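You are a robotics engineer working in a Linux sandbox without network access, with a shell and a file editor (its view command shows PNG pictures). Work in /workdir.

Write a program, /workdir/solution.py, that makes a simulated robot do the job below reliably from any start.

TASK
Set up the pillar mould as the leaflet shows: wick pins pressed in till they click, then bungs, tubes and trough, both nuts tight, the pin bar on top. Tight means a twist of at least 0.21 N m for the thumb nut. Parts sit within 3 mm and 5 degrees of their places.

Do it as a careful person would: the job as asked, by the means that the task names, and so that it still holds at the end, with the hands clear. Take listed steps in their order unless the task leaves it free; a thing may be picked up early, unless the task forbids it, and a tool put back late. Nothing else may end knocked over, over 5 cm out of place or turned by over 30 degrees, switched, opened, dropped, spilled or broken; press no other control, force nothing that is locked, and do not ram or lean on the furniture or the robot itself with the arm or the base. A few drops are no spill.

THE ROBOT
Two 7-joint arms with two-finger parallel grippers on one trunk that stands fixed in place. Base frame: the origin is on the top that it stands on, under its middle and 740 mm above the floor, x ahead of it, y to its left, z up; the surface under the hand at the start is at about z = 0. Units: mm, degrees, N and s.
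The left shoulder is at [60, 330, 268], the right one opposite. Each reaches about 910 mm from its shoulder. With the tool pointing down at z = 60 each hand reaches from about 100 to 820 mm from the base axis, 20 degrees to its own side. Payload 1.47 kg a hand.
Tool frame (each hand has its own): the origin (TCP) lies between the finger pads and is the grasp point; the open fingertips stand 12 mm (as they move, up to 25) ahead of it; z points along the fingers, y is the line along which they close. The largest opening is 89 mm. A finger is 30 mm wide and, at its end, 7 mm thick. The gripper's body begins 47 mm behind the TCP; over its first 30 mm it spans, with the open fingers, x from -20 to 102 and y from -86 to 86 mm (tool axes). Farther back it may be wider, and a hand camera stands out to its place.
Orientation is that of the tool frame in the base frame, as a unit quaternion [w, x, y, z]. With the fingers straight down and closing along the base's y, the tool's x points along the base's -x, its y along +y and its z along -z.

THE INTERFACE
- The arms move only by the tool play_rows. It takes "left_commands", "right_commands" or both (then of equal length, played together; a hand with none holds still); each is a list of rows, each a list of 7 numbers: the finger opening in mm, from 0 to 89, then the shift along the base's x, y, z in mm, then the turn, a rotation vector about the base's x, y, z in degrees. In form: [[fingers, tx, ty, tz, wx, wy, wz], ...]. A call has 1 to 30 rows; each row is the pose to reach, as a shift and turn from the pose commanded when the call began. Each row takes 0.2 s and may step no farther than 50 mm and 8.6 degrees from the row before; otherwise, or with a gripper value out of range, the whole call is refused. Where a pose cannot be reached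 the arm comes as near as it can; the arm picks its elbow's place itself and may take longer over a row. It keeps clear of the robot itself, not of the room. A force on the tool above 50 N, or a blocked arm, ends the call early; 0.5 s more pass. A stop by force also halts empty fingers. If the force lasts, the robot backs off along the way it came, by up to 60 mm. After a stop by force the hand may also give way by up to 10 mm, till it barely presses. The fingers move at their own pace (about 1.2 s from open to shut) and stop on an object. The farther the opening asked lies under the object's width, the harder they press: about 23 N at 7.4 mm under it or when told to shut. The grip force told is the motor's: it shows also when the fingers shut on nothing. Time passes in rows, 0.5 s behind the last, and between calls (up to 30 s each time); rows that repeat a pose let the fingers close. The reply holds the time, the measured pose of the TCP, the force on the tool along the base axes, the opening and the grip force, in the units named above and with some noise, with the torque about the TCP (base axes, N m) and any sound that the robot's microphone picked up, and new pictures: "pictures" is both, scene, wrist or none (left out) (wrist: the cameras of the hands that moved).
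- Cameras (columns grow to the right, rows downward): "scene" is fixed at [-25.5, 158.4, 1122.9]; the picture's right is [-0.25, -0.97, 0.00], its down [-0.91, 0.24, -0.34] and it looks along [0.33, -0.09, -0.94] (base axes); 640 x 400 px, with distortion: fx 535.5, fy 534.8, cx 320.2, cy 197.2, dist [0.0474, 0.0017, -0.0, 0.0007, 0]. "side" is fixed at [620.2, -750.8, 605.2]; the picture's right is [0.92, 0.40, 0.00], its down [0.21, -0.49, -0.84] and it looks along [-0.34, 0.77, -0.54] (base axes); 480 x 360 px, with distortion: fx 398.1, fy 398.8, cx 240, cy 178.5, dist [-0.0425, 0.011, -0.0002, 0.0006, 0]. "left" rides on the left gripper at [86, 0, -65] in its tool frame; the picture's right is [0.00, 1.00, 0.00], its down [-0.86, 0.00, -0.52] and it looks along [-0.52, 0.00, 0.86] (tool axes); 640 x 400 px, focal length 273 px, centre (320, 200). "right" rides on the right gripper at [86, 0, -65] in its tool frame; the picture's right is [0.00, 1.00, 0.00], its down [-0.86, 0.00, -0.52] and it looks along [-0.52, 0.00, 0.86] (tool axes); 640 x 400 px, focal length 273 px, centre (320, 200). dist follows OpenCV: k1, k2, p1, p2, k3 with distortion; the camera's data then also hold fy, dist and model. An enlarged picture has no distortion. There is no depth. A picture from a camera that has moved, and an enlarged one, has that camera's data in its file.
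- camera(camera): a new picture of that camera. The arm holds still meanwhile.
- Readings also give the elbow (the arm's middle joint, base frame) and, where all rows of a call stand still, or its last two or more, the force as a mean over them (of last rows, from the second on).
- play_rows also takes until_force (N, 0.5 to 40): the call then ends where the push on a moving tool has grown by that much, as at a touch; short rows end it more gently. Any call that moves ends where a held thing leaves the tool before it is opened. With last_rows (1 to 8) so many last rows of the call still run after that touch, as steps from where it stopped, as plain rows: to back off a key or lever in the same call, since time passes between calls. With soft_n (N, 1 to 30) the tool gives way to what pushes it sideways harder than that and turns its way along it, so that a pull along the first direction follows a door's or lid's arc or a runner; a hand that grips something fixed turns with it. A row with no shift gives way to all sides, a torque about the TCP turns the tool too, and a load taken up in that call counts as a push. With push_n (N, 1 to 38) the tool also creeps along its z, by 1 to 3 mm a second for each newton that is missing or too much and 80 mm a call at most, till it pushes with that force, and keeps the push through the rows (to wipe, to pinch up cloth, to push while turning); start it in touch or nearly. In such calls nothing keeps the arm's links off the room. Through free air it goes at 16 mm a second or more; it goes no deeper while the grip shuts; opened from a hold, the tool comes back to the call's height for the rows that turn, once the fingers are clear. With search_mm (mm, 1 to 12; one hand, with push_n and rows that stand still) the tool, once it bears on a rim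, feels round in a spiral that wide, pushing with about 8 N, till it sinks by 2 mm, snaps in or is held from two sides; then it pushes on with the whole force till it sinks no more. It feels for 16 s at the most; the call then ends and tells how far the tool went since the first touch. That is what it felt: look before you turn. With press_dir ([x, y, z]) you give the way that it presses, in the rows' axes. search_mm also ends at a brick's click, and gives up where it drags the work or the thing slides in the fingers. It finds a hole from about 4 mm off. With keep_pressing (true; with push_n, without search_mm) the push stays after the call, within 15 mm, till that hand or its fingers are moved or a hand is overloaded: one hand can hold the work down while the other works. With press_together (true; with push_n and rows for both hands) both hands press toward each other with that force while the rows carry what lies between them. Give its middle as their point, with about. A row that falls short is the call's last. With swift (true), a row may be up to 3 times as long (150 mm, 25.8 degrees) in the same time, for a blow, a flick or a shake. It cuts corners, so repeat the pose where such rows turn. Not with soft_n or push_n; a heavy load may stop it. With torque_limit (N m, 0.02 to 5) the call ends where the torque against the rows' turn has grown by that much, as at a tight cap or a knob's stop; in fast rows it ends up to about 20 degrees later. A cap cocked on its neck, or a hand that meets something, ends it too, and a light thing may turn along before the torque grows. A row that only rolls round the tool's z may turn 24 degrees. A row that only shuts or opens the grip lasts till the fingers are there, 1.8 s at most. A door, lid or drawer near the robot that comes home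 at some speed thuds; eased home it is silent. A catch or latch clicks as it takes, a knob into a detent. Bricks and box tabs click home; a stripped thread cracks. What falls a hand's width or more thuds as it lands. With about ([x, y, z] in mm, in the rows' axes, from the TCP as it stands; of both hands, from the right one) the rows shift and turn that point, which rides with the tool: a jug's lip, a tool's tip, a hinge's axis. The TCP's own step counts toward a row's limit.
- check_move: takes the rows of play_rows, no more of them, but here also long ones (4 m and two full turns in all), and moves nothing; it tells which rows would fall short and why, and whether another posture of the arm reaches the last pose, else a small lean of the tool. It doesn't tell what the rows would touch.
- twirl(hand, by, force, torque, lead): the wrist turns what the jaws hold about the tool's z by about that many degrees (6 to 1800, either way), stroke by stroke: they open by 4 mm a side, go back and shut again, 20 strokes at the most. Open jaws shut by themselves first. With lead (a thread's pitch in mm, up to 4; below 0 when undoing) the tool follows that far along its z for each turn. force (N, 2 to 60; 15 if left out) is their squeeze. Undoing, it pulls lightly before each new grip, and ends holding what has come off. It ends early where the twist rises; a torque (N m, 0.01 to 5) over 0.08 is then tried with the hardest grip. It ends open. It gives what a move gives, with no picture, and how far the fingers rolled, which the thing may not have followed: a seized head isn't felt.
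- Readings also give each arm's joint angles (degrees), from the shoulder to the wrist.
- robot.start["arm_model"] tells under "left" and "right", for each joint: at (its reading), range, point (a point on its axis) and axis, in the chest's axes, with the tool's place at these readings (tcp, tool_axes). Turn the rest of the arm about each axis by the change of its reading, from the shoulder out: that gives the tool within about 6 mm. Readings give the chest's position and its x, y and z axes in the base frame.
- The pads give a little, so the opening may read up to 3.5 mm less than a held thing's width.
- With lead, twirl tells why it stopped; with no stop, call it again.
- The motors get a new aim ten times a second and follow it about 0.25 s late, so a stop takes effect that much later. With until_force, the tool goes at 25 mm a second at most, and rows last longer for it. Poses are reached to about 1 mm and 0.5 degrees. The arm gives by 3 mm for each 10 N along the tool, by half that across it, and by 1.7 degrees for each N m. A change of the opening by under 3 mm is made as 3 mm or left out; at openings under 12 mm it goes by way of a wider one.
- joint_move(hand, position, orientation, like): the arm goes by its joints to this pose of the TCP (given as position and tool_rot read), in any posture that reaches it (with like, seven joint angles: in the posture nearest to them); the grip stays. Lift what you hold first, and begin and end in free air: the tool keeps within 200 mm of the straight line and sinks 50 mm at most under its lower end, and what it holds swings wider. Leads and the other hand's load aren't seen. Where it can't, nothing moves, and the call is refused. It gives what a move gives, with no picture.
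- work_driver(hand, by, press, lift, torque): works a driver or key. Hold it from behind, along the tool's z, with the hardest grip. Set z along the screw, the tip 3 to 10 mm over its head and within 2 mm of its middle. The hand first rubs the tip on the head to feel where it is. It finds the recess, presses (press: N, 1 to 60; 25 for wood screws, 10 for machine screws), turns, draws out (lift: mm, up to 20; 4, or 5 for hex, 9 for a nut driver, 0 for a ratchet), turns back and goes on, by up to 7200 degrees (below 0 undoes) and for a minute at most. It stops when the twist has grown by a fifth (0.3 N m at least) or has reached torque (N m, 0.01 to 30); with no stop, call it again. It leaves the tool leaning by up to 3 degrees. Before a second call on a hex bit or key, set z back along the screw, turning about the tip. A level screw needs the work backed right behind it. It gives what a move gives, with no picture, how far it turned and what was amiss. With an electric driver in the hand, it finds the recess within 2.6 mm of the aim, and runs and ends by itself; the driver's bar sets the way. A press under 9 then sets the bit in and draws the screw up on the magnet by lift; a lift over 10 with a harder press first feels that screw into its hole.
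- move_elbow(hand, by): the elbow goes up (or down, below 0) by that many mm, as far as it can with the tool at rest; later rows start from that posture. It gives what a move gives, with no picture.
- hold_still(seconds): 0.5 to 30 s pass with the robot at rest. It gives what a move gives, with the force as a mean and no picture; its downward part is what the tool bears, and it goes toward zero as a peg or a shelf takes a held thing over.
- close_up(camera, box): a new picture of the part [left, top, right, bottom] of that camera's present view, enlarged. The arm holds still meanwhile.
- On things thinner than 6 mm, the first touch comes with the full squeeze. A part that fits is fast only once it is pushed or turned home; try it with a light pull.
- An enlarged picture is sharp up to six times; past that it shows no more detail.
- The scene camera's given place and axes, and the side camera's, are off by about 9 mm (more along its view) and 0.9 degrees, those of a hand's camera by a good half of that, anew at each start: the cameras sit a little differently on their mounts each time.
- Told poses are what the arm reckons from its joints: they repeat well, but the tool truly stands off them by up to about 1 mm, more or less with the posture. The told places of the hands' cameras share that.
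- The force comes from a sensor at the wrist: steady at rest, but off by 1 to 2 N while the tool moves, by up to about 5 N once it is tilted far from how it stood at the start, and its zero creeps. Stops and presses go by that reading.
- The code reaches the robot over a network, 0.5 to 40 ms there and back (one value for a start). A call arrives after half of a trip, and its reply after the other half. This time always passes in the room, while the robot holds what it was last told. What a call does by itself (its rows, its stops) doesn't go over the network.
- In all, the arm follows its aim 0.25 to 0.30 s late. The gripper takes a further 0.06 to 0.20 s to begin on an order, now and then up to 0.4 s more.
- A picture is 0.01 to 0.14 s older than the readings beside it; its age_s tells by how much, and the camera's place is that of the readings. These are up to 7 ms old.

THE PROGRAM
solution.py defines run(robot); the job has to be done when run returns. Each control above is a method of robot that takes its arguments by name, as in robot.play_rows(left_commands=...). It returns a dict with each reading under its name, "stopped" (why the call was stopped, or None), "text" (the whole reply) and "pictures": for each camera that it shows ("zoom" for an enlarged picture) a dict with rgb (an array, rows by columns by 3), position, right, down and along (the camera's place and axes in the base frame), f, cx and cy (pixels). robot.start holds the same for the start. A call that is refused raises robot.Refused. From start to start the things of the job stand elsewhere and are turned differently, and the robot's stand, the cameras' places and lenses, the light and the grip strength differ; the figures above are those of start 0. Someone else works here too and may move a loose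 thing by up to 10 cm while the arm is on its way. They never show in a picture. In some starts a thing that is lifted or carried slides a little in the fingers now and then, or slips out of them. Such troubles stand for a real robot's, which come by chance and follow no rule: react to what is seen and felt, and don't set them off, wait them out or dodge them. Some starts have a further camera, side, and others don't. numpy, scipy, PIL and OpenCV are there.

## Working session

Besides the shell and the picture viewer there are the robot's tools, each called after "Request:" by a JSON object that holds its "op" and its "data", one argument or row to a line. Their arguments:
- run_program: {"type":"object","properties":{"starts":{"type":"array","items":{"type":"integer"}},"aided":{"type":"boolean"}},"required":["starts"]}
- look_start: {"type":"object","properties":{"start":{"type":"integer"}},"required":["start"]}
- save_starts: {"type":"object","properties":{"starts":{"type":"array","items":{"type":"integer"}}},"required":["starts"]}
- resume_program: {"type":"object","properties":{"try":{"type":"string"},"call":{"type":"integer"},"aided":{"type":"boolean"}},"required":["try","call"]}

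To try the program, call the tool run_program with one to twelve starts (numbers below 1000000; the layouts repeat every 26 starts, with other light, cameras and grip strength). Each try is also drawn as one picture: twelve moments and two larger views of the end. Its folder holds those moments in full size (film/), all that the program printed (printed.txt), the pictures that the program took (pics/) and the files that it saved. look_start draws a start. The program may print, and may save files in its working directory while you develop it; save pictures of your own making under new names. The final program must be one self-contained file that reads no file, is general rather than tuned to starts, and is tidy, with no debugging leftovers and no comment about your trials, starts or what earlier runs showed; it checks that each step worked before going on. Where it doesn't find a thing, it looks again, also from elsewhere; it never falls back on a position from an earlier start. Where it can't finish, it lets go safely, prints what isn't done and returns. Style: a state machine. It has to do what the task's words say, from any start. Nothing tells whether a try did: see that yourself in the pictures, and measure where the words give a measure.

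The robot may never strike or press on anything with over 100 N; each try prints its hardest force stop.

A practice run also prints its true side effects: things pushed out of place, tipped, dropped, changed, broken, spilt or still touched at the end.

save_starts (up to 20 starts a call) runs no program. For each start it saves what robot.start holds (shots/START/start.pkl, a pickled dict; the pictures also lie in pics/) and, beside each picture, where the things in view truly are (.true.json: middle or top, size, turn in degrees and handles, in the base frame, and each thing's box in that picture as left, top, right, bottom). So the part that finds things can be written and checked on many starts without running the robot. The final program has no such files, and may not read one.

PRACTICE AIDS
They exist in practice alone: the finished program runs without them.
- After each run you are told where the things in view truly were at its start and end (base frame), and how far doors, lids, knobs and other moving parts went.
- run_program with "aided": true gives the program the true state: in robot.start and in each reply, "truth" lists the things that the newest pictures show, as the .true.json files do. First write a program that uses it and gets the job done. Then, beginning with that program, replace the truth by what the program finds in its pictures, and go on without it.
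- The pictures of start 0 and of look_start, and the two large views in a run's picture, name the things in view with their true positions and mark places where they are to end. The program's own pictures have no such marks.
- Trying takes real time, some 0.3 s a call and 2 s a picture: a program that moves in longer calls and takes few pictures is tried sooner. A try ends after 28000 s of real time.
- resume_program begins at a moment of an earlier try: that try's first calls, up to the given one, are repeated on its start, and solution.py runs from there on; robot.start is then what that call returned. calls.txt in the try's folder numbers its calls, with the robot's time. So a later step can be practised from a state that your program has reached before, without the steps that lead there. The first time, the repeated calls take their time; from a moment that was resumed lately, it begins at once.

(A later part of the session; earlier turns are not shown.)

```bash
cd /workdir; cat src/e_upright.py; cat t61.py
```

```text
class Rescuer(Planner):
    """Plans for things that have fallen: stand them up, or first lay them where there is room for that."""
    STATIONS = {PIN: (105, 118, 90, 67, 40, 25, 12), BUNG: (3,), TUBE: (62, 45, 75, 25), NUT: (18,)}    # where along it a part is gripped
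    SINKS = {PIN: (12, 8, 5), BUNG: (13, 8, 3, -1.5), TUBE: (13, 8, 3, -2), NUT: (12, 8, 2, -2)}    # how far the fingertips go under that
    TIPPINGS = {PIN: (0,), BUNG: (12, 28), TUBE: (0,), NUT: (0, 10)}                            # how far from upright it may be left

    def turns(self, thing):
        """Ways to hold and tip the thing, as (cost, yaw, lean, tipping, whether that raises it)."""
        tilt, kind = thing.tilt(), thing.kind
        across = [(thing.yaw, 1), (thing.yaw + 180, -1)]
        every = [(yaw, way) for yaw in range(0, 360, 20) for way in (1, -1)]
        amounts = [(0, 85), (4, 70)] if tilt > 135 else [(short / 4, max(tilt - short, 0)) for short in self.TIPPINGS[kind]]
        for lean in (35, 25, 15, 0, -15, -30, -45, -55) + (45, 8, -8) * (kind is PIN):
            for (yaw, way), (cost, amount) in product(every if tilt > 160 else across, amounts):
                end = lean + way * amount
                if -66 < end < 60 and (thing.sure > 0.7 or kind is not PIN):
                    yield cost + max(abs(lean + 8), abs(end + 8)) / 5 - 9, yaw, lean, way * amount, True
            for yaw, way in every[::2] if kind in BORES else across:
                askew = abs(wrap(yaw - thing.yaw, 180)) * (tilt < 160)
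                yield 25 + abs(lean) / 4 + 0.1 * askew, yaw, lean, way * (tilt - 90) * (kind is PIN), False

    def is_firm(self, thing, pad, tool, raises):
        """Whether the pads have enough of the thing when its gripped point is at this place from the fingertips."""
        if thing.kind is PIN:
            shaft = pad + np.arange(-30, 30)[:, None] * (thing.axis @ tool)
            return np.count_nonzero((np.abs(shaft[:, 0]) < 15) & (shaft[:, 2] < 0)) > 13
        return abs(pad[0]) < 12.5 and pad[2] < -3 or not (pad[0] or raises)

    def grips(self, thing, raising_only):
        """Plans without a hand or an end for every grip that clears the things round it, the best first."""
        kind, points, ranked = thing.kind, self.room.obstacles(thing, thing, 180), []
        for side in (thing, thing.end_for_end()) if kind is TUBE else (thing,):
            for (cost, yaw, lean, tipping, raises), station in product(self.turns(side), self.STATIONS[kind]):
                if station < {PIN: 85, TUBE: 40}.get(kind, 0) if raises else raising_only:
                    continue
                tool, point = attitude(yaw, lean), side.point(z=station)
                deepest = max(point[2] - self.room.floor(point) - 1.5, 2)
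                cost += abs(station - (self.STATIONS[kind][0] if raises else kind.height / 2)) / 8
                sinks = {min(sink, deepest) for sink in self.SINKS[kind]}
                for sink, play, slide in product(sinks, (14, 8), (0, -7, 7) if kind in BORES else (0,)):
                    inset, opening = sink / (abs(tool[2, 0]) - tool[2, 2]), kind.width + play
                    pad = np.array([np.sign(lean) * (15 - inset), 0, -inset]) + slide * heading(yaw) @ tool
                    grip = point - tool @ (pad + [0, 0, finger_reach(kind.width)])
                    if self.is_firm(side, pad, tool, raises) and grip[2] - hand_depths(tool, opening)[1] > 8:
                        room = min(hand_clearance(points[points[:, 2] > point[2] - sink + 0.5], grip, tool, opening), 10)
                        if room >= 1.5:
                            ranked.append((cost - room + (abs(slide) - play - sink) / 2,
                                           Rescue(None, side, lean, yaw, 0.0, room, None, grip, opening, tipping)))
        return [plan for _, plan in sorted(ranked, key=lambda one: one[0])]

    def allows(self, hand, place, tool, points):
        """Whether the hand can come straight down to this pose."""
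        high = at(place, CARRY_HEIGHT)
        return (all(self.room.admits(hand, spot, tool, np.zeros(3)) for spot in (place, high))
                and min(hand_clearance(points, place + rise * UP, tool, 20) for rise in (40, 70, 100)) > 0
                and column_clearance(place, tool, 30) > 76
                and (tool[2, 2] < -0.95 or self.room.wrist_is_clear(hand, place, tool, points))
                and self.room.staging(hand, high, tool) is not None)

    def moved(self, plan, tool):
        """The held thing with the TCP at the origin and the tool turned to this attitude."""
        spin = tool @ attitude(plan.yaw, plan.lean).T
        return Fallen(spin @ (plan.thing.centre - plan.grip), bearing(spin @ plan.thing.axis), plan.thing.kind, spin @ plan.thing.axis)

    def can_raise(self, laid, known_as):
        """Whether the thing could be raised in one go if it lay like this."""
        room = copy(self.room)
        room.loose = [other for other in room.loose if other is not known_as] + [laid]
        return bool(Rescuer(room, self.refused).rescue(laid, onward=True))

    def low_way(self, plan, points):
        """The least height at which the held thing can go straight to where it is put down, or None."""
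        for height in max(plan.grip[2], plan.drop[2]) + np.array([35, 70, 110]):
            poses = poses_between(at(plan.grip, height), attitude(plan.yaw, plan.lean), at(plan.drop, height), attitude(plan.end_yaw, plan.end_lean), 13)
            loads = (place + self.moved(plan, tool).surface()[::3] for place, tool in poses)
            if (all(hand_clearance(points, place, tool, plan.opening) > self.FAIR and column_clearance(place, tool, plan.opening) > 80 for place, tool in poses)
                    and all(load[:, 2].min() > 12 and cdist(load, points).min() > 14 for load in loads)
                    and self.room.admits_way(plan.hand, poses) and all(self.room.wrist_is_clear(plan.hand, *pose, points) for pose in poses)):
                return height
        return None

    def into_socket(self, plan):
        for slot in sorted((slot for slot in SOCKETS if (PIN, slot) not in self.room.fitted), key=abs):
            target = self.room.seated(PIN, slot)
            points = self.room.obstacles(target, None, 400)
            for way in (90, -90, 70, -70, 110, -110, 50, -50, 130, -130, 30, -30, 150, -150):
                tool = attitude(target.yaw + way, plan.end_lean)
                place = target.centre - self.moved(plan, tool).centre
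                if hand_clearance(points, place, tool, PIN.opening) > self.FAIR and self.allows(plan.hand, place, tool, points):
                    return replace(plan, end_yaw=target.yaw + way, slot=slot)
        return None

    def onto_rest(self, plan, known_as):
        """A plan that lays the pin across a long thing, where the fingers can get a deep enough grip to raise it."""
        rests = [other for other in (self.room.block, *self.room.loose) if other.kind.long]
        places = [(rest, share * min(rest.kind.length - 60, 200), rest.yaw + way) for share, way, rest in
                  product((0.1, -0.1, 0.3, -0.3, 0.5, -0.5), (90, -90, 60, -60, 120, -120), rests)]
        for rest, along, yaw in sorted(places, key=lambda one: abs(wrap(one[2] - one[0].yaw - 90, 180)) - one[0].kind.width / 4):
            middle = rest.point(along, rest.kind.height + PIN.width / 2)
            laid = Fallen(middle - PIN.height / 2 * heading(yaw), yaw, PIN, heading(yaw), 1.0)
            points, end_yaw = self.room.obstacles(laid, known_as, 400), yaw + plan.yaw - plan.thing.yaw
            tool, above = attitude(end_yaw, plan.end_lean), points[points[:, 2] > middle[2] - 1.5]
            drop = middle - self.moved(plan, tool).middle()
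            if (laid.outline_distance(above).min() > 20 and hand_clearance(above, drop, tool, plan.opening + 6) > self.FAIR
                    and hand_clearance(points, drop + 2 * UP, tool, plan.opening) > 0 and self.allows(plan.hand, drop, tool, points)):
                if self.can_raise(laid, known_as):
                    return replace(plan, end_yaw=end_yaw, spot=laid, drop=drop)
        return None

    def table_ends(self, plan, known_as):
        """The plan with each of its possible ends on the table, the nearest first."""
        hand = plan.hand
        tried = [where for _, _, where, _ in self.refused] + [known_as.middle()]
        within_reach = (spot for spot in self.spots(known_as, 42, 40) if 200 < apart(spot.centre, hand.shoulder) < 560
                        and (plan.tipping or min(apart(spot.centre, where) for where in tried) > 70))
        for spot in islice(within_reach, 20):
            points, outward = self.room.obstacles(spot, known_as, 400), hand.azimuth(spot.centre)
            yaws = [plan.yaw, *outward + 180 + np.array([0, 35, -35, 70, -70])]
            if not plan.tipping:    # along the table there is most room to tip it later
                yaws = self.room.base.yaw + plan.yaw - plan.thing.yaw + np.array([0, 180, 45, -45, 135, -135])
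            for yaw in yaws:
                tool = attitude(yaw, plan.end_lean)
                held, (tips, body) = self.moved(plan, tool), hand_depths(tool, plan.opening)
                drop = at(spot.centre - held.middle(), max(tips, -held.surface()[:, 2].min()))
                if (drop[2] - body > 6 and hand_clearance(points, drop, tool, plan.opening) > self.FAIR
                        and self.allows(hand, drop, tool, points)):
                    yield replace(plan, end_yaw=yaw, spot=replace(held, centre=drop + held.centre), drop=drop)

    def onto_table(self, plan, known_as):
        """A plan that stands the thing on the table, or lays it there; best of all so that it can be raised next."""
        ends = list(islice(self.table_ends(plan, known_as), 1 if plan.tipping else 40))
        return next(chain((end for end in ends if plan.tipping or self.can_raise(end.spot, known_as)), ends), None)

    def rescue(self, thing, onward=False):
        """The best plan for this fallen thing, or None; onward asks for one that takes a pin straight to a socket."""
        points, failed = self.room.obstacles(thing, thing, 400), Counter()
        hands = sorted(self.room.hands, key=lambda hand: abs(apart(thing.middle(), hand.shoulder) - 380))
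        for grip, hand in product(self.grips(thing, onward), hands):
            tool, attempt = attitude(grip.yaw, grip.lean), (hand, round(grip.yaw), grip.lean, grip.tipping)
            raised = self.moved(grip, attitude(0, grip.end_lean)).tilt() < 1 if thing.kind is PIN else grip.tipping
            if (failed[attempt] < 2 and (grip.room > 4 or not onward) and apart(grip.grip, hand.shoulder) < 760
                    and not self.was_refused(hand, thing, grip.lean, grip.yaw)):
                failed[attempt] += 1
                plan = replace(grip, hand=hand)
                if self.allows(hand, plan.grip, tool, points):
                    plan = self.onto_table(plan, thing) if thing.kind is not PIN else self.into_socket(plan) if raised else self.onto_rest(plan, thing)
                    if plan and plan.spot and not onward and apart(plan.grip, plan.drop) < 250:
                        plan.height = self.low_way(plan, points)
                    if plan:
                        return plan
        return None

    def clear_round(self, thing):
        """A plan that takes away a part which stands close by a fallen thing, or None."""
        close = (other for other in self.room.loose if other.kind is not PIN and not isinstance(other, Fallen)
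                 and other.outline_distance(thing.middle()) > 0 and other.outline_distance(thing.surface()).min() < 32)
        return next(filter(None, (self.relay(other, other.kind.slots[0], self.LEAST) for other in close)), None)

    def openings(self, thing, points):
        """Strokes that take the thing, or the leading end of a pin, to where there is more room, as (cost, bearing, length)."""
        under = points[(thing.outline_distance(points) < 0) & (points[:, 2] < thing.middle()[2] + 10), 2]
        level = max(thing.body()[:, 2].min() + 3, under.max(initial=0) + 1)
        beside = points[points[:, 2] > level]
        least = min(thing.outline_distance(beside).min(initial=0), 0) - 1.5
        for way in np.r_[0:360:20, thing.yaw + np.arange(0, 360, 90)]:
            lengthwise = thing.kind is PIN and abs(wrap(way - thing.yaw, 180)) < 10
            front = Thing(thing.middle() + 50 * heading(way), way, PIN) if lengthwise else thing
            for length in range(5, 200 if lengthwise else 80, 5):
                shifted, place = beside - length * heading(way), front.middle() + length * heading(way)
                if thing.outline_distance(shifted).min(initial=0) < least or place[1] < self.room.edge - 1150:
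                    break
                if length in (20, 35, 55, 75, 105, 135, 165, 195) and place[0] > 40:
                    rooms = [(part.outline_distance(shifted) - 0.15 * np.minimum(beside[:, 2], 150)).min(initial=45) for part in (thing, front)]
                    yield 0.1 * length - 0.3 * rooms[0] - 0.7 * rooms[1], way, length

    def contacts(self, thing):
        """Ways to set the fingers to a thing, as (cost, twist from the stroke, lean, station on it, offset aside, overlap)."""
        shares = (0.5, 0.15, 0.85) if isinstance(thing, Fallen) and thing.kind in FLANKS else (0.5,)
        overlaps = (0,) if thing.kind is PIN else (0, 10, 22)
        for twist, lean, share, overlap in product(range(0, 360, 45), (0, 20, -20, 38, -38, -55), shares, overlaps):
            cost = abs(lean) / 6 + 4 * bool(twist % 180) + 12 * abs(share - 0.5) + 1.2 * overlap
            broadside = thing.kind is PIN and twist % 180 == 90 and not lean
            for aside in (0, 5, -5, 10, -10, 14, -14) if broadside else (0,):
                yield cost + abs(aside) / 3 - 10 * broadside, twist, lean, share * thing.kind.height, aside, overlap

    def shove(self, thing):
        """The best plan that moves a thing which cannot be gripped toward the open, or None."""
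        points, body = self.room.obstacles(thing, thing, 400), thing.body()
        near = points[thing.outline_distance(points) < 260]
        hands = sorted(self.room.hands, key=lambda hand: abs(apart(thing.middle(), hand.shoulder) - 380))
        options = product(sorted(self.openings(thing, near))[:60], self.contacts(thing))
        barred = set()
        for (_, way, length), (_, twist, lean, station, aside, overlap) in sorted(options, key=lambda pair: pair[0][0] + pair[1][0]):
            yaw, forward, point = way + twist, heading(way), thing.point(z=station)
            tool = attitude(yaw, lean)
            tip = tool @ [15 * np.sign(lean), 0, finger_reach(0)]
            lane = body[np.abs((body - point) @ heading(way + 90) - aside) < 8 + abs(aside)]
            back = ((point - lane) @ forward).max() + 3 + 9 * abs(tool[:, 1] @ forward) + 16 * abs(tool[:, 0] @ forward) * (not lean) - overlap
            low = max(self.room.floor(point) + 0.5, lane[:, 2].min() + 0.2 * thing.kind.width - 0.5)
            start = at(point - back * forward + aside * heading(way + 90), low) - tip
            starts = start + np.arange(0, 36 if overlap else 1, 3.0)[:, None] * UP
            free = hand_gaps(body - starts[:, None], tool, 0).min(1) > (-3 if overlap else 1)
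            start = starts[free.argmax()]
            stroke = (min(length, 28) if free.argmax() else length + 3) * forward
            higher = near[near[:, 2] > start[2] + tip[2] - 0.3]
            if free.any() and start[2] - hand_depths(tool, 0)[1] > 8 and all(
                    hand_clearance(higher, place, tool, 0) > 1.5 for place in np.linspace(start, start + stroke, 3 + length // 20)):
                for hand in hands:
                    attempt = hand, round(yaw % 360 / 10), lean, length > 75
                    if attempt not in barred and not self.was_refused(hand, thing, lean, yaw):
                        barred.add(attempt)
                        if all(self.allows(hand, place, tool, points) for place in (start, start + stroke)):
                            return Shove(hand, thing, lean, yaw, yaw, 0.0, None, start, stroke, bool(free.argmax()))
        return None
from snap import *
J,R,P=job_at('058_start142',503)
th=[t for t in R.loose if isinstance(t,Fallen)][0]
th.centre = th.centre - [0, max(th.surface()[:, 1].max() - R.edge - WALL_GAP, 0), 0]
print(th.middle(),th.axis,th.tilt(),R.edge)
t=time.time(); G=P.grips(th,False); print(len(G),[(g.yaw,g.lean,round(g.room,1)) for g in G[:10]],time.time()-t)
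p=P.rescue(th); print(p and (p.hand.name,p.yaw,p.lean,p.tipping,p.grip,p.spot.centre))
R.loose.remove(th)
for x in (230,316,450,600):
  for y in (600,615,629):
    u=Thing(np.array([x,y,0.]),0,BUNG); R.loose.append(u); p=P.relay(u,100,2); print(x,y,p and (p.hand.name,p.yaw,p.lean,round(p.room,1))); R.loose.remove(u)
```

```bash
cd /workdir; cat src/e_room.py
```

```text
# ---------------------------------------------------------------- the room and the plans

def hand_boxes(opening):
    """The gripper as boxes in the tool frame that run back from it: least and most x, most y, and most z."""
    inner, reach = opening / 2, finger_reach(opening)
    corner, behind = (np.interp(opening, [0, 28, 62, 89], values) for values in ([56, 65, 78, 87], [40, 44, 56, 68]))
    return np.array([
        [-16, 16, inner + 8, reach], [-16, 16, inner + 13, reach - 9], [-16, 16, inner + 18, reach - 38],  # fingers
        [-8, 8, (inner + 18 + corner) / 2, (reach - behind) / 2 - 12], [-8, 8, corner, 8 - behind],        # their links
        [-22, 22, 50, -47], [-38, 38, 52, -90], [-56, 0, 17, -80], [-48, 48, 48, -150],                    # the body
        [75, 108, 22, -63], [0, 108, 15, -98]]).T                                                          # the camera


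HAND_CORNERS = np.array([(x, y, front) for low_x, high_x, half_y, front in (*hand_boxes(70).T, (75, 108, 22, -120))
                         for x in (low_x, high_x) for y in (-half_y, half_y)])


def hand_gaps(points, tool, opening):
    """How far each of these points, given from the TCP, stays from the gripper and from its way there."""
    low_x, high_x, half_y, front = hand_boxes(opening)
    x, y, z = np.moveaxis(points @ tool, -1, 0)[..., None]
    beyond = np.stack([np.maximum(low_x - x, x - high_x), np.abs(y) - half_y, np.maximum(z - front, -300 - z)])
    return (np.linalg.norm(np.maximum(beyond, 0), axis=0) + np.minimum(beyond.max(0), 0)).min(-1)


def hand_clearance(points, place, tool, opening):
    return float(hand_gaps(points - place, tool, opening).min(initial=99))


def hand_depths(tool, opening):
    """How far the fingertips, and the rest of the gripper, reach under the TCP."""
    low_x, high_x, _, front = hand_boxes(opening)
    depths = -front * tool[2, 2] - np.minimum(low_x * tool[2, 0], high_x * tool[2, 0])
    return depths[0], depths[3:].max()


def column_clearance(place, tool, opening):
    """How far the gripper stays from the axes of the arms' columns; the robot keeps it some 75 mm off."""
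    return hand_clearance((COLUMNS + np.arange(0, 270, 10.0)[:, None, None] * UP).reshape(-1, 3), place, tool, opening)


def mast(z):
    """The middle of the camera mast, which leans back, at these heights."""
    return np.stack([-0.15 * np.maximum(z - 60, 0), 0 * z, z], -1)


def grasp_path(thing, tool):
    """The TCP's places on its way to grip a thing: at carrying height, just over it, and at the grip."""
    kind = thing.kind
    grip = thing.point(z=kind.tip) - tool @ [-19 * tool[2, 0], 0, finger_reach(kind.gap)]
    over = grip + max(30, kind.height - kind.tip + 14) * UP
    return np.array([over + tool[:, 2] * max(CARRY_HEIGHT - over[2], 0) / tool[2, 2], over, grip])


def load_clearance(points, thing, tool):
    """How far these points stay from a thing that is drawn away along a leaning tool."""
    high, over, grip = grasp_path(thing, tool)
    points = points[:, None] - (np.linspace(over, high, 16) - grip)
    beside, under = np.maximum(thing.outline_distance(points), 0), np.minimum(points[..., 2] - thing.centre[2], 0)
    return float(np.hypot(beside, under).min(initial=99))


class Room:
    """What is known of the table: the mould, the loose things, the leaflet and the wall."""

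    def __init__(self, hands):
        self.hands, self.base, self.block, self.leaflet = hands, None, None, None
        self.edge, self.loose, self.fitted = COLUMNS[0, 1] + 170, [], set()

    def seated(self, kind, slot, foot=None):
        return Thing(self.base.point(slot, kind.seat if foot is None else foot), self.base.yaw, kind)

    def ahead(self, kind):
        """The room as it will be when this kind's turn comes."""
        room, earlier = copy(self), ORDER[:ORDER.index(kind)]
        room.fitted = {(other, slot) for other in earlier for slot in other.slots}
        room.loose = [thing for thing in self.loose if thing.kind not in earlier]
        return room

    def standing(self):
        """Everything on the table but the leaflet."""
        mould = [self.seated(kind, slot) for kind, slots in ((POST, STUDS), (SOCKET, SOCKETS)) for slot in slots]
        return [thing for thing in (self.base, self.block, *mould, *(self.seated(*part) for part in self.fitted), *self.loose) if thing]

    def missing(self, kind):
        """How many things of this kind are neither on the mould nor known to lie anywhere."""
        return len(kind.slots) - sum(thing.kind is kind for thing in self.standing())

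    def accounts_for(self, found):
        """Whether what was taken for a thing is one that is known, the trough's rim, print on the leaflet, or rests on nothing."""
        others, middle = self.standing(), found.middle()
        offset = middle - self.leaflet_point(0, middle[2])
        printed = middle[2] > 10 and abs(offset @ heading(self.leaflet.yaw)) < 230 and -20 < offset @ heading(self.leaflet.yaw + 90) < 12
        rim = found.kind is PIN and 7 < middle[2] < 26 and self.base.outline_distance(middle) > 0 and any(
            other.kind is TROUGH and other.outline_distance(middle) < 20 and abs(wrap(other.yaw - found.yaw, 180)) < 12 for other in others)
        under = found.surface() if isinstance(found, Fallen) else found.surface() * [1, 1, 0] + found.centre[2] * UP
        borne = under[:, 2].min() < 7 or any(((other.outline_distance(under) < 14) & (under[:, 2] < other.surface()[:, 2].max() + 7)).any()
                                             for other in others)
        twins = [other for other in others if other.kind is found.kind]
        near = 15 if found.kind.long or isinstance(found, Fallen) else max(15, 0.8 * found.kind.width)
        known = any(apart(other.middle(), middle) < (15 if isinstance(other, Fallen) else near) for other in twins)
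        return known or rim or not borne or printed and not found.kind.long

    def leaflet_point(self, along, z):
        """A point on the leaflet's face, which leans back from its lower edge."""
        return self.leaflet.point(along, z, LEAFLET.width / 2 - 0.65 * z)

    def floor(self, place):
        """The height of the flat top that is under this place."""
        tops = [other.point(z=other.kind.height)[2] for other in self.standing() if other.kind.long and other.outline_distance(place) < 0]
        return max([top for top in tops if top < place[2] + 2], default=0.0)

    def settled(self, pin, pointing):
        """A lying pin as found, made level where it lies on a flat top, and turned to the way it is known to point."""
        middle, axis = pin.middle(), pin.axis
        level = self.floor(middle + 2 * UP) + PIN.width / 2
        if abs(pin.tilt() - 90) < 2.5 and middle[2] < level + 3:
            middle, axis = at(middle, level), heading(pin.yaw)
        axis = axis if axis @ pointing >= 0 else -axis
        return Fallen(middle - PIN.height / 2 * axis, bearing(axis), PIN, axis, min(axis @ pointing, 1.0))

    def obstacles(self, thing, known_as=None, within=230):
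        """Points on all that stands near this thing, but for itself and what it is threaded on."""
        points = [other.surface() for other in self.standing() if other is not known_as and (
            other.kind.long or other in self.loose or isinstance(thing, Fallen)
            or apart(other.centre, thing.centre) > max(thing.kind.width / 2 - 2, 3))]
        ring = heading(np.arange(0, 360, 12.0))
        for z in np.arange(10, 350, 20.0):
            points += [at(column, z) + (54 if 20 < z < 190 else 66) * ring for column in COLUMNS]
            points.append(mast(z) + (52 if z < 120 else 30) * ring)
        along, z = (grid.ravel() for grid in np.meshgrid(np.arange(-150, 151, 15.0), np.arange(5, 350, 25.0)))
        points += [np.c_[thing.centre[0] + along, np.full(len(z), self.edge + WALL_GAP), z], np.c_[np.full(len(z), BACK_WALL), thing.centre[1] + along, z]]
        points.append(self.leaflet_point(*(grid.reshape(-1, 1) for grid in np.meshgrid(np.linspace(-220, 220, 45), np.linspace(0, 235, 24)))))
        points = np.vstack(points)
        return points[thing.outline_distance(points) < within]

    def arm_is_clear(self, hand, joints, corners=HAND_CORNERS):
        """Whether the arm at these angles keeps off the walls, the mast and the other arm's resting place."""
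        points, axes, tcp, tool = hand.chain.forward(joints)
        housings = np.vstack([points[[3, 5]] + 85 * np.abs(axes[[3, 5]]), tcp - 290 * tool[:, 2]]) + 50
        extremes = np.vstack([housings, tcp + corners @ tool.T])[:, :2]
        line = np.vstack([np.linspace(points[3], points[5], 5), points[6], tcp - 70 * tool[:, 2]])
        other = COLUMNS[(1 + hand.side) // 2]
        return ((extremes + 12 < [BACK_WALL, self.edge + WALL_GAP]).all()
                and np.linalg.norm(line - mast(line[:, 2]), axis=1).min() > 105 and np.hypot(*(line - other)[:, :2].T).min() > 245)

    def wrist_is_clear(self, hand, place, tool, obstacles):
        """Whether the wrist and forearm of a leaning hand keep off the table and these points."""
        points, axes, _, _ = hand.chain.forward(hand.posture(place, tool))
        balls = np.vstack([np.linspace(points[5], points[3], 6), points[5] + np.outer([-50, 50], axes[5]), place - 250 * tool[:, 2]])
        return min(balls[:, 2].min(), np.linalg.norm(obstacles[:, None] - balls, axis=-1).min(initial=99)) > 66

    def admits(self, hand, place, tool, corners=HAND_CORNERS):
        """Whether the arm can take this pose, with room for its elbow to swing aside where it is tightly folded."""
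        joints = hand.posture(place, tool)
        if joints is None or abs(joints[6]) > 162 or joints[3] < 38 or not self.arm_is_clear(hand, joints, corners):
            return False
        elbow = hand.chain.forward(joints)[0][3]
        sway = heading(bearing(elbow - hand.shoulder) + np.linspace(-1, 1, 9) * np.interp(joints[3], [168, 176], [0, 40]))
        return (hand.shoulder + apart(elbow, hand.shoulder) * sway)[:, 1].max() + 110 < self.edge + WALL_GAP

    def admits_way(self, hand, poses):
        """Whether the arm can pass through these poses without a turn of its wrist by the long way round."""
        return all(self.admits(hand, *pose) for pose in poses) and np.abs(np.diff([hand.posture(*pose)[6] for pose in poses])).max() < 90

    def admits_swing(self, hand, place, tool):
        """Whether the arm keeps clear on a swing to this pose, be it straight in its joints or with the tool keeping its lean."""
        goal, start = hand.posture(place, tool), np.r_[hand.aim, yaw_of(hand.aim_tool), lean_of(hand.aim_tool)]
        roll = hand.side * ((goal - hand.joints) @ [-1, 0, 0, 0, 0, 0, 1])
        end = np.r_[place, start[3] + roll + wrap(yaw_of(tool) - start[3] - roll), lean_of(tool)]
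        leaning = [hand.posture(way[:3], attitude(*way[3:])) for way in np.linspace(start, end, 12)[1:-1] if abs(way[4]) > 3]
        return all(way is not None and self.arm_is_clear(hand, way) for way in (*np.linspace(hand.joints, goal, 10)[1:-1], *leaning))

    def staging(self, hand, place, tool):
        """The nearest place from which the arm can swing freely, or None."""
        outward = hand.azimuth(place)
        shifts = [(length * (1 + abs(np.sin(np.radians(way)))), length * heading(outward + way))
                  for length in range(30, 300, 30) for way in range(0, 360, 30)]
        for _, shift in [(0, 0)] + sorted(shifts, key=lambda one: one[0]):
            spot = place + shift
            if (spot[0] > 150 and min(apart(spot, column) for column in COLUMNS) > 265
                    and apart(spot, hand.shoulder) < 620
                    and all(self.admits(hand, place + share * shift, tool) for share in (1, 0.7, 0.5, 0.3)[:1 + 3 * np.any(shift)])):
                return spot
        return None

    def outlook(self, hand, outward, radius=380.0, lean=-15.0):
        """A pose high over the table, turned outward by this much or as nearly as the room allows."""
        for angle in sorted(range(-80, 75, 5), key=lambda angle: abs(angle - outward)):
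            angle *= hand.side
            place, tool = at(hand.shoulder + radius * heading(angle), 380), attitude(angle + 180, lean)
            if self.admits(hand, place, tool):
                break
        return place, tool


@dataclass
class Plan:
    """Which hand takes which thing, how its tool stands at both ends, and how much room that leaves."""
    hand: Hand
    thing: Thing
    lean: float
    yaw: float
    end_yaw: float
    room: float
    spot: Thing = None      # where the thing is set down on the way; None where it goes to the mould

    @property
    def end_lean(self):
        return self.lean


@dataclass
class Rescue(Plan):
    """A plan for a fallen thing, which the hand grips low down and tips toward upright."""
    grip: np.ndarray = None
    opening: float = 0.0
    tipping: float = 0.0
    drop: np.ndarray = None     # the TCP's place when the thing or a finger meets what it is put on
    slot: float = None          # the socket that a pin goes to
    height: float = None        # of the way there, where it can be a low one

    @property
    def end_lean(self):
        return self.lean + self.tipping


@dataclass
class Shove(Plan):
    """A plan to push a thing into the open with the shut fingers, or to draw it there by its top."""
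    start: np.ndarray = None
    stroke: np.ndarray = None
    on_top: bool = False


class Planner:
    """Chooses grips that keep the hand clear of everything, and a stop on the way where one is needed."""
    LEAST, FAIR, AMPLE = 2.0, 6.0, 14.0
    LEANS = (0.0, -15.0, 15.0, -30.0, 30.0, 40.0)

    LOWEST = {PIN: -2.0, BUNG: 72.0}    # how low the foot of a held part is taken, where that is not its seat

    def __init__(self, room, refused):
        self.room, self.refused = room, refused

    def was_refused(self, hand, thing, lean, yaw, within=25):
        return any(hand is who and lean == how and apart(thing.middle(), where) < 15 and abs(wrap(yaw - way)) < within
                   for who, how, where, way in self.refused)

    def stance(self, hand, thing, lean, yaws, points):
        """The roomiest of these yaws at which the hand reaches the thing, as (room, yaw), or None."""
        if not 70 < apart(thing.centre, hand.shoulder) < 740:
            return None
        ranked = []
        for yaw in yaws:
            if not self.was_refused(hand, thing, lean, yaw, 10):
                tool = attitude(yaw, lean)
                grip = grasp_path(thing, tool)[2]
                free = min(hand_clearance(points, grip, tool, thing.kind.opening), column_clearance(grip, tool, thing.kind.opening) - 60)
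                room = min(self.AMPLE, free, load_clearance(points, thing, tool) if lean and thing in self.room.loose else 99)
                ranked.append((room + 0.3 * min(free, 19) - 0.02 * abs(wrap(yaw - hand.azimuth(thing.centre) - 180)), room, yaw))
        for _, room, yaw in sorted(ranked, reverse=True):
            tool = attitude(yaw, lean)
            high, over, grip = grasp_path(thing, tool)
            if (room >= self.LEAST and all(self.room.admits(hand, place, tool) for place in (grip, high, over, (over + high) / 2))
                    and self.room.staging(hand, high, tool) is not None):
                return room, yaw
        return None

    def vantages(self, place):
        """A hand, and three of its poses from which it sees this place from well apart."""
        best = (-np.inf, None, ())
        for hand in sorted(self.room.hands, key=lambda hand: abs(apart(place, hand.shoulder) - 330)):
            poses = []
            for yaw, back in product(hand.azimuth(place) + 180 + np.arange(-140, 141, 20), (110, 200, 20, 290)):
                spot, tool = at(place - back * heading(yaw), CARRY_HEIGHT), attitude(yaw)
                eye = spot + tool @ CAMERA_AT
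                if (min(apart(point, column) for point in np.linspace(place, eye, 12) for column in COLUMNS) > 65
                        and min(apart(spot, column) for column in COLUMNS) > 200 and np.hypot(*spot[:2]) > 150
                        and self.room.admits(hand, spot, tool) and self.room.staging(hand, spot, tool) is not None):
                    poses.append((spot, tool, eye, abs(back - 110) + 0.1 * abs(apart(spot, hand.shoulder) - 380)))
            for trio in combinations(poses, 3):
                spread = min(250, *(apart(a[2], b[2]) for a, b in combinations(trio, 2))) - 0.2 * sum(one[3] for one in trio)
                best = max(best, (spread, hand, [one[:2] for one in trio]), key=lambda choice: choice[0])
            if best[0] > 190:
                break
        return best[1:]

    def on_mould(self, thing):
        """A plan to grip a thing that is on the mould."""
        ways = (0, 180) if thing.kind.long else (30, -30, 150, -150)
        for hand in sorted(self.room.hands, key=lambda hand: abs(apart(thing.centre, hand.shoulder) - 380)):
            stance = self.stance(hand, thing, 0.0, [thing.yaw + way for way in ways], np.zeros((0, 3)))
            if stance:
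                return Plan(hand, thing, 0.0, stance[1], stance[1], stance[0])
        raise Stuck("the mould is out of reach")

    def leans(self, kind):
        return self.LEANS[:3] if kind.long else self.LEANS

    def pick_yaws(self, thing):
        if thing.kind is PIN:
            return [thing.yaw + way for way in range(0, 360, 15) if abs(wrap(way, 180)) > 20]
        return [thing.yaw, thing.yaw + 180] if thing.kind.long else list(range(0, 360, 15))

    def direct(self, thing, slot, known_as=None):
        """The best plan that takes the thing straight to its place on the mould, or None."""
        kind, plans = thing.kind, []
        target = self.room.seated(kind, slot, self.LOWEST.get(kind))
        here = self.room.obstacles(thing, known_as or thing)
        there = self.room.obstacles(target) if not kind.long else np.zeros((0, 3))
        ways = (0, 180) if kind.long else (30, -30, 150, -150) if kind is not NUT else (60, -60, 120, -120)
        for lean in self.leans(kind) if kind is PIN or kind.long else (0.0,):
            for hand in self.room.hands:
                pick = self.stance(hand, thing, lean, self.pick_yaws(thing), here)
                fit = pick and self.stance(hand, target, lean, [target.yaw + way for way in ways], there)
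                if pick and not kind.long and (not fit or fit[0] < self.FAIR):
                    fit = self.stance(hand, target, lean, target.yaw + np.arange(0, 360, 15), there)
                if fit:
                    plans.append(Plan(hand, thing, lean, pick[1], fit[1], pick[0]))
            if any(plan.room >= self.FAIR for plan in plans):
                break
        return max(plans, default=None, key=lambda plan: plan.room - 0.02 * max(
            apart(place, plan.hand.shoulder) for place in (thing.centre, target.centre)))

    def spots(self, thing, margin=20, spacing=0):
        """Free places on the table for this thing to stand, the nearest first."""
        base, points, given = self.room.base, self.room.obstacles(thing, thing, np.inf), []
        spots = [Thing(base.point(along, 0, across), base.yaw, thing.kind)
                 for along in range(-450, 451, 25) for across in range(-240, 241, 15)]
        fallen = [other.surface() for other in self.room.loose if isinstance(other, Fallen) and other is not thing]
        for spot in sorted(spots, key=lambda spot: apart(spot.centre, thing.middle())):
            if (130 < spot.centre[0] < 540 and min(apart(spot.centre, column) for column in COLUMNS) > 250
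                    and spot.centre[1] + spot.kind.length / 2 < self.room.edge - 60 - margin
                    and all(apart(spot.centre, other) > spacing for other in given) and spot.outline_distance(points).min() > margin
                    and all(spot.outline_distance(other).min() > 80 for other in fallen)):
                given += [spot.centre] * bool(spacing)
                yield spot

    def landings(self, hand, thing, lean):
        """Free places where this hand can stand the thing, each with the tool's yaw there."""
        for spot in self.spots(thing):
            drop = self.stance(hand, spot, lean, self.pick_yaws(spot), self.room.obstacles(spot, thing))
            if drop and drop[0] >= self.FAIR:
                yield spot, drop[1]

    def relay(self, thing, slot, least):
        """A plan that sets the thing down where it can be taken to the mould when its turn comes, or None."""
        here = self.room.obstacles(thing, thing)
        later = Planner(self.room.ahead(thing.kind), self.refused) if thing.kind.long else self
        for lean in self.leans(thing.kind):
            for hand in sorted(self.room.hands, key=lambda hand: apart(thing.centre, hand.shoulder)):
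                pick = self.stance(hand, thing, lean, self.pick_yaws(thing), here)
                for spot, yaw in self.landings(hand, thing, lean) if pick and pick[0] >= least else ():
                    onward = later.direct(spot, slot, thing)
                    if onward and onward.room >= self.FAIR + 4:
                        return Plan(hand, thing, lean, pick[1], yaw, pick[0], spot)
        return None

    def rolling_side(self, bar, tool, known_as):
        """The side to which there is room to tip the bar over with the hand in this attitude, or None."""
        points = self.room.obstacles(bar, known_as)
        return next((side for side in (tool[:, 1], -tool[:, 1])
                     if replace(bar, centre=bar.centre + 20 * side).outline_distance(points).min(initial=99) > 6
                     and hand_clearance(points, bar.centre + 40 * side - finger_reach(0) * tool[:, 2], tool, 0) > 2), None)

    def make_room(self, kind):
        """A plan that moves a long thing which the growing mould would put out of reach, or None."""
        for thing in self.room.loose:
            if thing.kind.long and ORDER.index(thing.kind) > ORDER.index(kind):
                plan = Planner(self.room.ahead(thing.kind), self.refused).direct(thing, 0.0)
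                if not plan or plan.room < self.FAIR:
                    plan = self.relay(thing, 0.0, self.FAIR if kind in (PIN, BUNG) else self.LEAST)
                    if plan:
                        return plan
        return None

    def plan(self, kind, slot):
        """The best way to bring a thing of this kind to this place on the mould, or None."""
        target = self.room.seated(kind, slot)
        things = sorted((thing for thing in self.room.loose if thing.kind is kind and not isinstance(thing, Fallen)),
                        key=lambda thing: apart(thing.centre, target.centre))
        best = None
        for thing in things:
            plan = self.direct(thing, slot)
            if plan and (not best or plan.room - abs(plan.lean) > best.room - abs(best.lean)):
                best = plan
            if best and best.room >= self.AMPLE and not best.lean:
                break
        if kind is PIN or best and best.room >= self.FAIR:
            return best
        leasts = (self.FAIR,) if best else (self.FAIR, self.LEAST)
        return next(filter(None, (self.relay(thing, slot, least) for least in leasts for thing in things)), best)
```

```bash
cd /workdir; cat src/a_geometry.py src/b_view.py
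```

```text
"""Sets up the pillar mould: pins, bungs, tubes, trough, nuts and pin bar, in that order.

Both hand cameras are calibrated on the mould's sockets, the table is surveyed, and a state
machine then fetches each part, fits it and checks it. Lengths are in mm, angles in degrees.
"""
import re
from collections import Counter
from copy import copy
from dataclasses import dataclass, replace
from functools import partial
from itertools import chain, combinations, cycle, islice, product

import cv2
import numpy as np
from scipy.ndimage import gaussian_filter, maximum_filter
from scipy.optimize import least_squares
from scipy.spatial.distance import cdist
from scipy.spatial.transform import Rotation

UP = np.array([0.0, 0.0, 1.0])
TOOL_DOWN = np.diag([-1.0, 1.0, -1.0])
CAMERA_AT = np.array([86.0, 0.0, -65.0])
CAMERA_AXES = np.array([[0.0, 1.0, 0.0], [-0.8561, 0.0, -0.5168], [-0.5168, 0.0, 0.8561]])
PICTURE, FOCAL = np.array([640, 400]), 273.0
COLUMNS = np.array([[60.0, 330.0, 0.0], [60.0, -330.0, 0.0]])
CARRY_HEIGHT = 285.0
BACK_WALL, WALL_GAP = 725.0, 22.0    # the wall ahead, and the gap between the table's left edge and the wall there


# ---------------------------------------------------------------- geometry

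def turn(vector):
    return Rotation.from_rotvec(vector, degrees=True).as_matrix()


def turn_of(matrix):
    return Rotation.from_matrix(matrix).as_rotvec(degrees=True)


def heading(degrees):
    angle = np.radians(degrees)
    return np.stack([np.cos(angle), np.sin(angle), np.zeros_like(angle)], -1)


def bearing(vector):
    return float(np.degrees(np.arctan2(vector[1], vector[0])))


def wrap(degrees, period=360.0):
    return (degrees + period / 2) % period - period / 2


def at(point, z):
    return np.array([point[0], point[1], z], float)


def apart(a, b):
    return float(np.hypot(a[0] - b[0], a[1] - b[1]))


def unit(vectors):
    return vectors / (np.linalg.norm(vectors, axis=-1, keepdims=True) + 1e-9)


def attitude(yaw, lean=0.0):
    """Fingers down, the camera looking toward yaw; a lean tips the fingers that way too."""
    return turn([0, 0, yaw]) @ turn([0, -lean, 0]) @ TOOL_DOWN


def poses_between(place, tool, end, end_tool, count=9):
    """Poses along the straight way from one pose to another."""
    twist = turn_of(end_tool @ tool.T)
    return [(place + share * (end - place), turn(share * twist) @ tool) for share in np.linspace(0, 1, count)]


def yaw_of(tool):
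    return bearing(tool[:, 1]) - 90


def lean_of(tool):
    return float(np.degrees(np.arcsin(np.clip(tool[:, 2] @ heading(yaw_of(tool)), -1, 1))))


def finger_reach(gap):
    """How far the fingertips stand ahead of the TCP."""
    return float(np.interp(gap, [0, 12, 26, 40, 60, 75, 89], [24.4, 25.3, 25.1, 24.0, 20.9, 17.0, 12.0]))


@dataclass(eq=False)
class Pose:
    """Where something stands: the middle of its foot, and the direction of its length."""
    centre: np.ndarray
    yaw: float = 0.0

    def point(self, along=0.0, z=0.0, across=0.0):
        return self.centre + along * heading(self.yaw) + across * heading(self.yaw + 90) + z * UP


# ---------------------------------------------------------------- the parts

def bright(colours):
    return colours[..., 0].copy()


def dark(colours):
    return -colours[..., 0]


def warm(colours):
    return (colours[..., 0] - colours[..., 2]) / (colours.sum(-1) + 30)


def ruddy(colours):
    return (colours[..., 0] - colours[..., 1]) / (colours.sum(-1) + 30)


@dataclass(frozen=True)
class Marks:
    """A row of level circles by which a thing is measured; shade falls outward across their rims."""
    places: tuple
    z: float
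    radius: float
    shade: object
    play: float = 0.08      # the share by which a circle's radius may seem off


@dataclass(frozen=True, eq=False)
class Kind:
    """A thing's size and marks, how it is gripped and where it goes on the mould."""
    name: str
    length: float
    width: float
    height: float
    marks: Marks = None
    tip: float = 0.0        # the fingertips' height over its foot
    opening: float = 0.0    # of the fingers, before the grip
    gap: float = 0.0        # what the fingers read when they hold it
    slots: tuple = ()       # its places along the base
    above: float = 0.0      # the height of its foot just before it meets the mould
    seat: float = 0.0       # the height of its foot when it is home

    @property
    def long(self):
        return self.length > self.width


SOCKETS, STUDS, MIDDLE = (-100.0, -50.0, 0.0, 50.0, 100.0), (-160.0, 160.0), (0.0,)
BASE = Kind("base", 360, 90, 12, Marks(SOCKETS, 22, 5.3, bright))
POST, SOCKET = Kind("post", 15, 15, 126), Kind("socket", 11, 11, 22)
LEAFLET = Kind("leaflet", 425, 24, 0)
BLOCK = Kind("block", 200, 39, 28, Marks((-80.0, -40.0, 0.0, 40.0, 80.0), 28, 2.7, dark))
PIN = Kind("pin", 4, 4, 135, None, 77.3, 24, 4, SOCKETS, 28, 12.5)
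BUNG = Kind("bung", 34, 34, 20, Marks(MIDDLE, 20, 2.25, dark), 8.8, 42, 21, SOCKETS, 152, 12)
TUBE = Kind("tube", 32, 32, 90, Marks(MIDDLE, 90, 14, dark), 67.3, 48, 31, SOCKETS, 156, 16)
TROUGH = Kind("trough", 350, 52, 16, Marks(SOCKETS, 3.8, 11.6, warm), 3.6, 61, 52, MIDDLE, 155, 106)
NUT = Kind("nut", 30, 30, 24, Marks(MIDDLE, 24, 3.7, dark), 12.2, 46, 29, STUDS, 132, 111)
BAR = Kind("bar", 260, 18, 16, Marks(SOCKETS, 16, 3.4, dark), 4.5, 27, 18, MIDDLE, 154, 122)
ORDER = (PIN, BUNG, TUBE, TROUGH, NUT, BAR)
LYING_TUBE = Kind("lying tube", 90, 22, 24)
PIN_FOOT = 6.0
RIMS = {PIN: ((0, 2), (135, 2)), BUNG: ((0, 17), (4, 17), (20, 10.5)), TUBE: ((0, 16), (90, 16)),
        NUT: ((0, 8.2), (12, 14.8), (24, 14.8))}    # the height and radius of the circles that span each round part
FLANGES = Marks(SOCKETS, 16, 17.05, ruddy, 0.0)    # a bung that hangs askew on its socket looks larger, and is no mark


@dataclass(eq=False)
class Thing(Pose):
    kind: Kind = None

    def middle(self):
        return self.point(z=self.kind.height / 2)

    def outline_distance(self, points):
        """How far these points lie outside its footprint."""
        offset = np.asarray(points, float)[..., :2] - self.centre[:2]
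        if not self.kind.long:
            return np.linalg.norm(offset, axis=-1) - self.kind.width / 2
        beyond = np.abs(offset @ heading(self.yaw + np.array([0, 90]))[:, :2].T) - [self.kind.length / 2, self.kind.width / 2]
        return np.linalg.norm(np.maximum(beyond, 0), axis=-1) + np.minimum(beyond.max(-1), 0)

    def surface(self):
        """Points on its top and down its sides."""
        length, width, height = self.kind.length, self.kind.width, self.kind.height
        if self.kind.long:
            grid = np.meshgrid(*(np.linspace(-size / 2, size / 2, int(size / 9) + 2) for size in (length, width)))
            return self.point(grid[0].reshape(-1, 1), height, grid[1].reshape(-1, 1))
        ring = width / 2 * heading(np.linspace(0, 360, int(width / 2.5) + 4, endpoint=False))
        return np.vstack([self.point(z=z) + ring for z in np.arange(height, 5, -20)] + [self.point(z=height)])

    def body(self):
        """Points all over it, down to its foot."""
        return np.vstack([self.surface() - share * min(self.kind.height, 20) * UP for share in (0, 0.45, 0.9)])


@dataclass(eq=False)
class Fallen(Thing):
    """A round part that does not stand upright; its axis runs from its foot to its top."""
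    axis: np.ndarray = None
    sure: float = 0.0       # from 0 to 1: how well a pin's point has been told from its foot

    def point(self, along=0.0, z=0.0, across=0.0):
        return self.centre + z * self.axis

    def tilt(self):
        return float(np.degrees(np.arccos(np.clip(self.axis[2], -1, 1))))

    def end_for_end(self):
        return Fallen(self.point(z=self.kind.height), self.yaw + 180, self.kind, -self.axis, self.sure)

    def outline_distance(self, points):
        offset, run = (np.asarray(points, float) - self.centre)[..., :2], self.kind.height * self.axis[:2]
        share = np.clip(offset @ run / (run @ run + 1e-6), 0, 1)
        return np.linalg.norm(offset - share[..., None] * run, axis=-1) - self.kind.width / 2

    def surface(self):
        side = heading(self.yaw + 90)
        ring = heading(np.arange(0, 360, 30.0))[:, :2] @ np.array([side, np.cross(self.axis, side)])
        heights, radii = np.array(RIMS[self.kind]).T
        return np.vstack([self.point(z=z) + np.interp(z, heights, radii) * ring
                          for z in np.linspace(0, self.kind.height, int(self.kind.height / 6) + 2)])

    body = surface


# ---------------------------------------------------------------- pictures

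class View:
    """A hand camera's picture, placed in the base frame by way of the camera's mount."""

    def __init__(self, picture, tcp, gap, mount):
        self.rgb, self.gap = picture["rgb"].astype(np.float32), gap
        self.f, self.centre = picture["f"], np.array([picture["cx"], picture["cy"]])
        told = np.array([picture["right"], picture["down"], picture["along"]]).T @ CAMERA_AXES
        self.tool, self.tcp = Rotation.from_matrix(told).as_matrix(), np.array(tcp, float)
        self.wood = wood_tint(self.rgb)
        self.set_mount(mount)

    def set_mount(self, mount):
        self.place = self.tcp + self.tool @ (CAMERA_AT + mount[:3])
        self.axes = turn(mount[3:]) @ CAMERA_AXES @ self.tool.T

    def project(self, points):
        seen = (np.asarray(points, float) - self.place) @ self.axes.T
        return self.centre + self.f * seen[..., :2] / np.maximum(seen[..., 2:], 1e-3)

    def shows(self, points, margin=0.0):
        pixels = self.project(points)
        return ((pixels > margin) & (pixels < np.array(self.rgb.shape[1::-1]) - margin)).all(-1)

    def behind_fingers(self, points):
        """Whether the hand's own fingers hide these points."""
        eye = (self.place - self.tcp) @ self.tool
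        sight = (points - self.place) @ self.tool
        hidden = np.zeros(sight.shape[:-1], bool)
        for face in (-16.0, 0.0, 16.0):
            share = (face - eye[0]) / np.minimum(sight[..., 0], -1e-6)
            side = np.abs(eye[1] + share * sight[..., 1]) - self.gap / 2
            back = finger_reach(self.gap) + 2 - eye[2] - share * sight[..., 2]
            hidden |= (share < 1) & (back > 0) & (side > -2) & (side < 10 + 0.6 * back)
        return hidden

    def grain(self, point):
        """The size of a pixel at this point."""
        return float((point - self.place) @ self.axes[2] / self.f)

    def at_height(self, point, z):
        """Where the line of sight to this point passes the height z."""
        return self.place + (point - self.place) * (z - self.place[2]) / (point[2] - self.place[2])

    def sample(self, points, layer=None):
        pixels = (self.project(points) - 0.5).astype(np.float32)
        return cv2.remap(self.rgb if layer is None else layer, pixels[..., 0], pixels[..., 1], cv2.INTER_LINEAR, borderMode=cv2.BORDER_REPLICATE)

    def plan(self, centre, half, step, yaw=0.0):
        """The picture laid flat on the level square round centre: its colours and their places."""
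        along, across = (np.arange(-h, h + step / 2, step) for h in np.broadcast_to(half, 2))
        places = centre + along[:, None, None] * heading(yaw) + across[None, :, None] * heading(yaw + 90)
        return self.sample(places), places


def ring_map(plan, radius):
    """From -1 to 1: how steadily the plan darkens outward on a circle of this radius (in cells)."""
    smooth = cv2.GaussianBlur(plan, (0, 0), 0.8)
    down, right = cv2.Sobel(smooth, cv2.CV_32F, 0, 1), cv2.Sobel(smooth, cv2.CV_32F, 1, 0)
    size = np.hypot(down, right)
    size += np.percentile(size, 80) + 1e-6
    rows, columns = np.mgrid[-int(radius + 3):int(radius + 4), -int(radius + 3):int(radius + 4)]
    rows, columns = rows - rows.mean(), columns - columns.mean()
    distance = np.hypot(rows, columns) + 1e-9
    weight = np.exp(-0.5 * ((distance - radius) / 0.8) ** 2)
    weight /= weight.sum() * distance
    return -(cv2.filter2D(down / size, -1, weight * rows) + cv2.filter2D(right / size, -1, weight * columns))


def best_place(score, places):
    cell = np.unravel_index(score.argmax(), score.shape)
    return places[cell].copy(), float(score[cell])


def fit_circle(view, shade, centre, radius, reach):
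    """Fits a level circle to the edge where shade(colours) falls outward.

    Gives its centre, its radius and the share of its rim that was found.
    """
    centre, spokes = np.array(centre, float), heading(np.arange(0, 360, 4.0))
    pixel = max(view.grain(centre), 0.1)
    slope, index = np.c_[spokes[:, :2], np.ones(len(spokes))], np.arange(len(spokes))
    for width in (max(reach, 2.5 * pixel), max(reach / 2, 2.5 * pixel), 2.5 * pixel):
        steps = np.arange(-width - 2 * pixel, width + 2 * pixel, pixel / 2)
        profile = shade(view.sample(centre + spokes[:, None] * (radius + steps)[None, :, None]))
        fall = cv2.GaussianBlur(-np.gradient(profile, axis=1), (9, 1), 1.5)
        peak = fall[:, 3:-3].argmax(1) + 3
        before, top, after = (fall[index, peak + k] for k in (-1, 0, 1))
        edge = steps[peak] + np.clip((before - after) / np.minimum(2 * (before - 2 * top + after), -1e-9), -1, 1) * pixel / 2
        weight = np.ones(len(edge))
        for _ in range(10):
            change = np.linalg.lstsq(slope * weight[:, None], edge * weight, rcond=None)[0]
            miss = edge - slope @ change
            weight = (1 + (miss / max(0.3 * pixel, np.median(np.abs(miss)))) ** 2) ** -0.75
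        centre[:2] += change[:2]
        radius += change[2]
    return centre, radius, float(np.mean((np.abs(miss) < max(0.8 * pixel, 0.02 * radius, 0.25)) & (top > 0)))


def find_marks(view, pose, marks, slack):
    """The marks that this picture shows within slack of their places, as pairs of place and centre."""
    step = marks.radius / 10
    shown = [along for along in marks.places
             if view.shows(pose.point(along, marks.z), 20) and not view.behind_fingers(pose.point(along, marks.z))]
    maps = []
    for along in shown:
        colours, places = view.plan(pose.point(along, marks.z), slack + 1.5 * marks.radius, step)
        inside = np.linalg.norm(places - pose.point(along, marks.z), axis=-1) < slack
        maps.append((ring_map(marks.shade(colours), 10) * inside, places))
    if not maps:
        return []
    play = 2 * int(2.5 / step) + 1
    together = sum(maximum_filter(score, play) for score, _ in maps)
    near = maximum_filter(together >= together.max() - 1e-6, play)
    found = []
    for along, (score, places) in zip(shown, maps):
        centre, strength = best_place(score * near, places)
        if strength > 0.33 and view.shows(centre, 5 + marks.radius / view.grain(centre)):
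            centre, radius, share = fit_circle(view, marks.shade, centre, marks.radius, 0.15 * marks.radius)
            if share > (0.55 if marks.play else 0.62) and abs(radius - marks.radius) < 0.4 + marks.play * marks.radius:
                found.append((along, centre))
    return found


def measure(view, pose, marks, slack):
    """The pose that the marks in this picture give, or None where it shows none."""
    found = find_marks(view, pose, marks, slack)
    if not found:
        return None
    alongs, centres = (np.array(part) for part in zip(*found))
    yaw = pose.yaw
    if np.ptp(alongs) >= 80:
        yaw += wrap(bearing((alongs - alongs.mean()) @ centres) - yaw)
    return Pose(at(np.median(centres - alongs[:, None] * heading(yaw), axis=0), pose.centre[2]), yaw)


def adjust(sightings, base, mount):
    """The camera's mount and the base's pose that fit the pixels of the sockets best, and the misfit."""
    def misses(x):
        pose, out = Pose(at(x[6:8], 0), x[8]), []
        for view, pixels in sightings:
            view.set_mount(x[:6])
            for along, pixel in pixels:
                point = pose.point(along, BASE.marks.z)
                out.append((view.project(point) - pixel) * view.grain(point))
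        return np.r_[np.ravel(out), x[:3] / 100, x[3:6] / 5]

    fit = least_squares(misses, np.r_[mount, base.centre[:2], base.yaw], loss="soft_l1", f_scale=0.3)
    return fit.x[:6], Pose(at(fit.x[6:8], 0), fit.x[8]), float(np.percentile(np.abs(misses(fit.x)[:-6]), 80))
```

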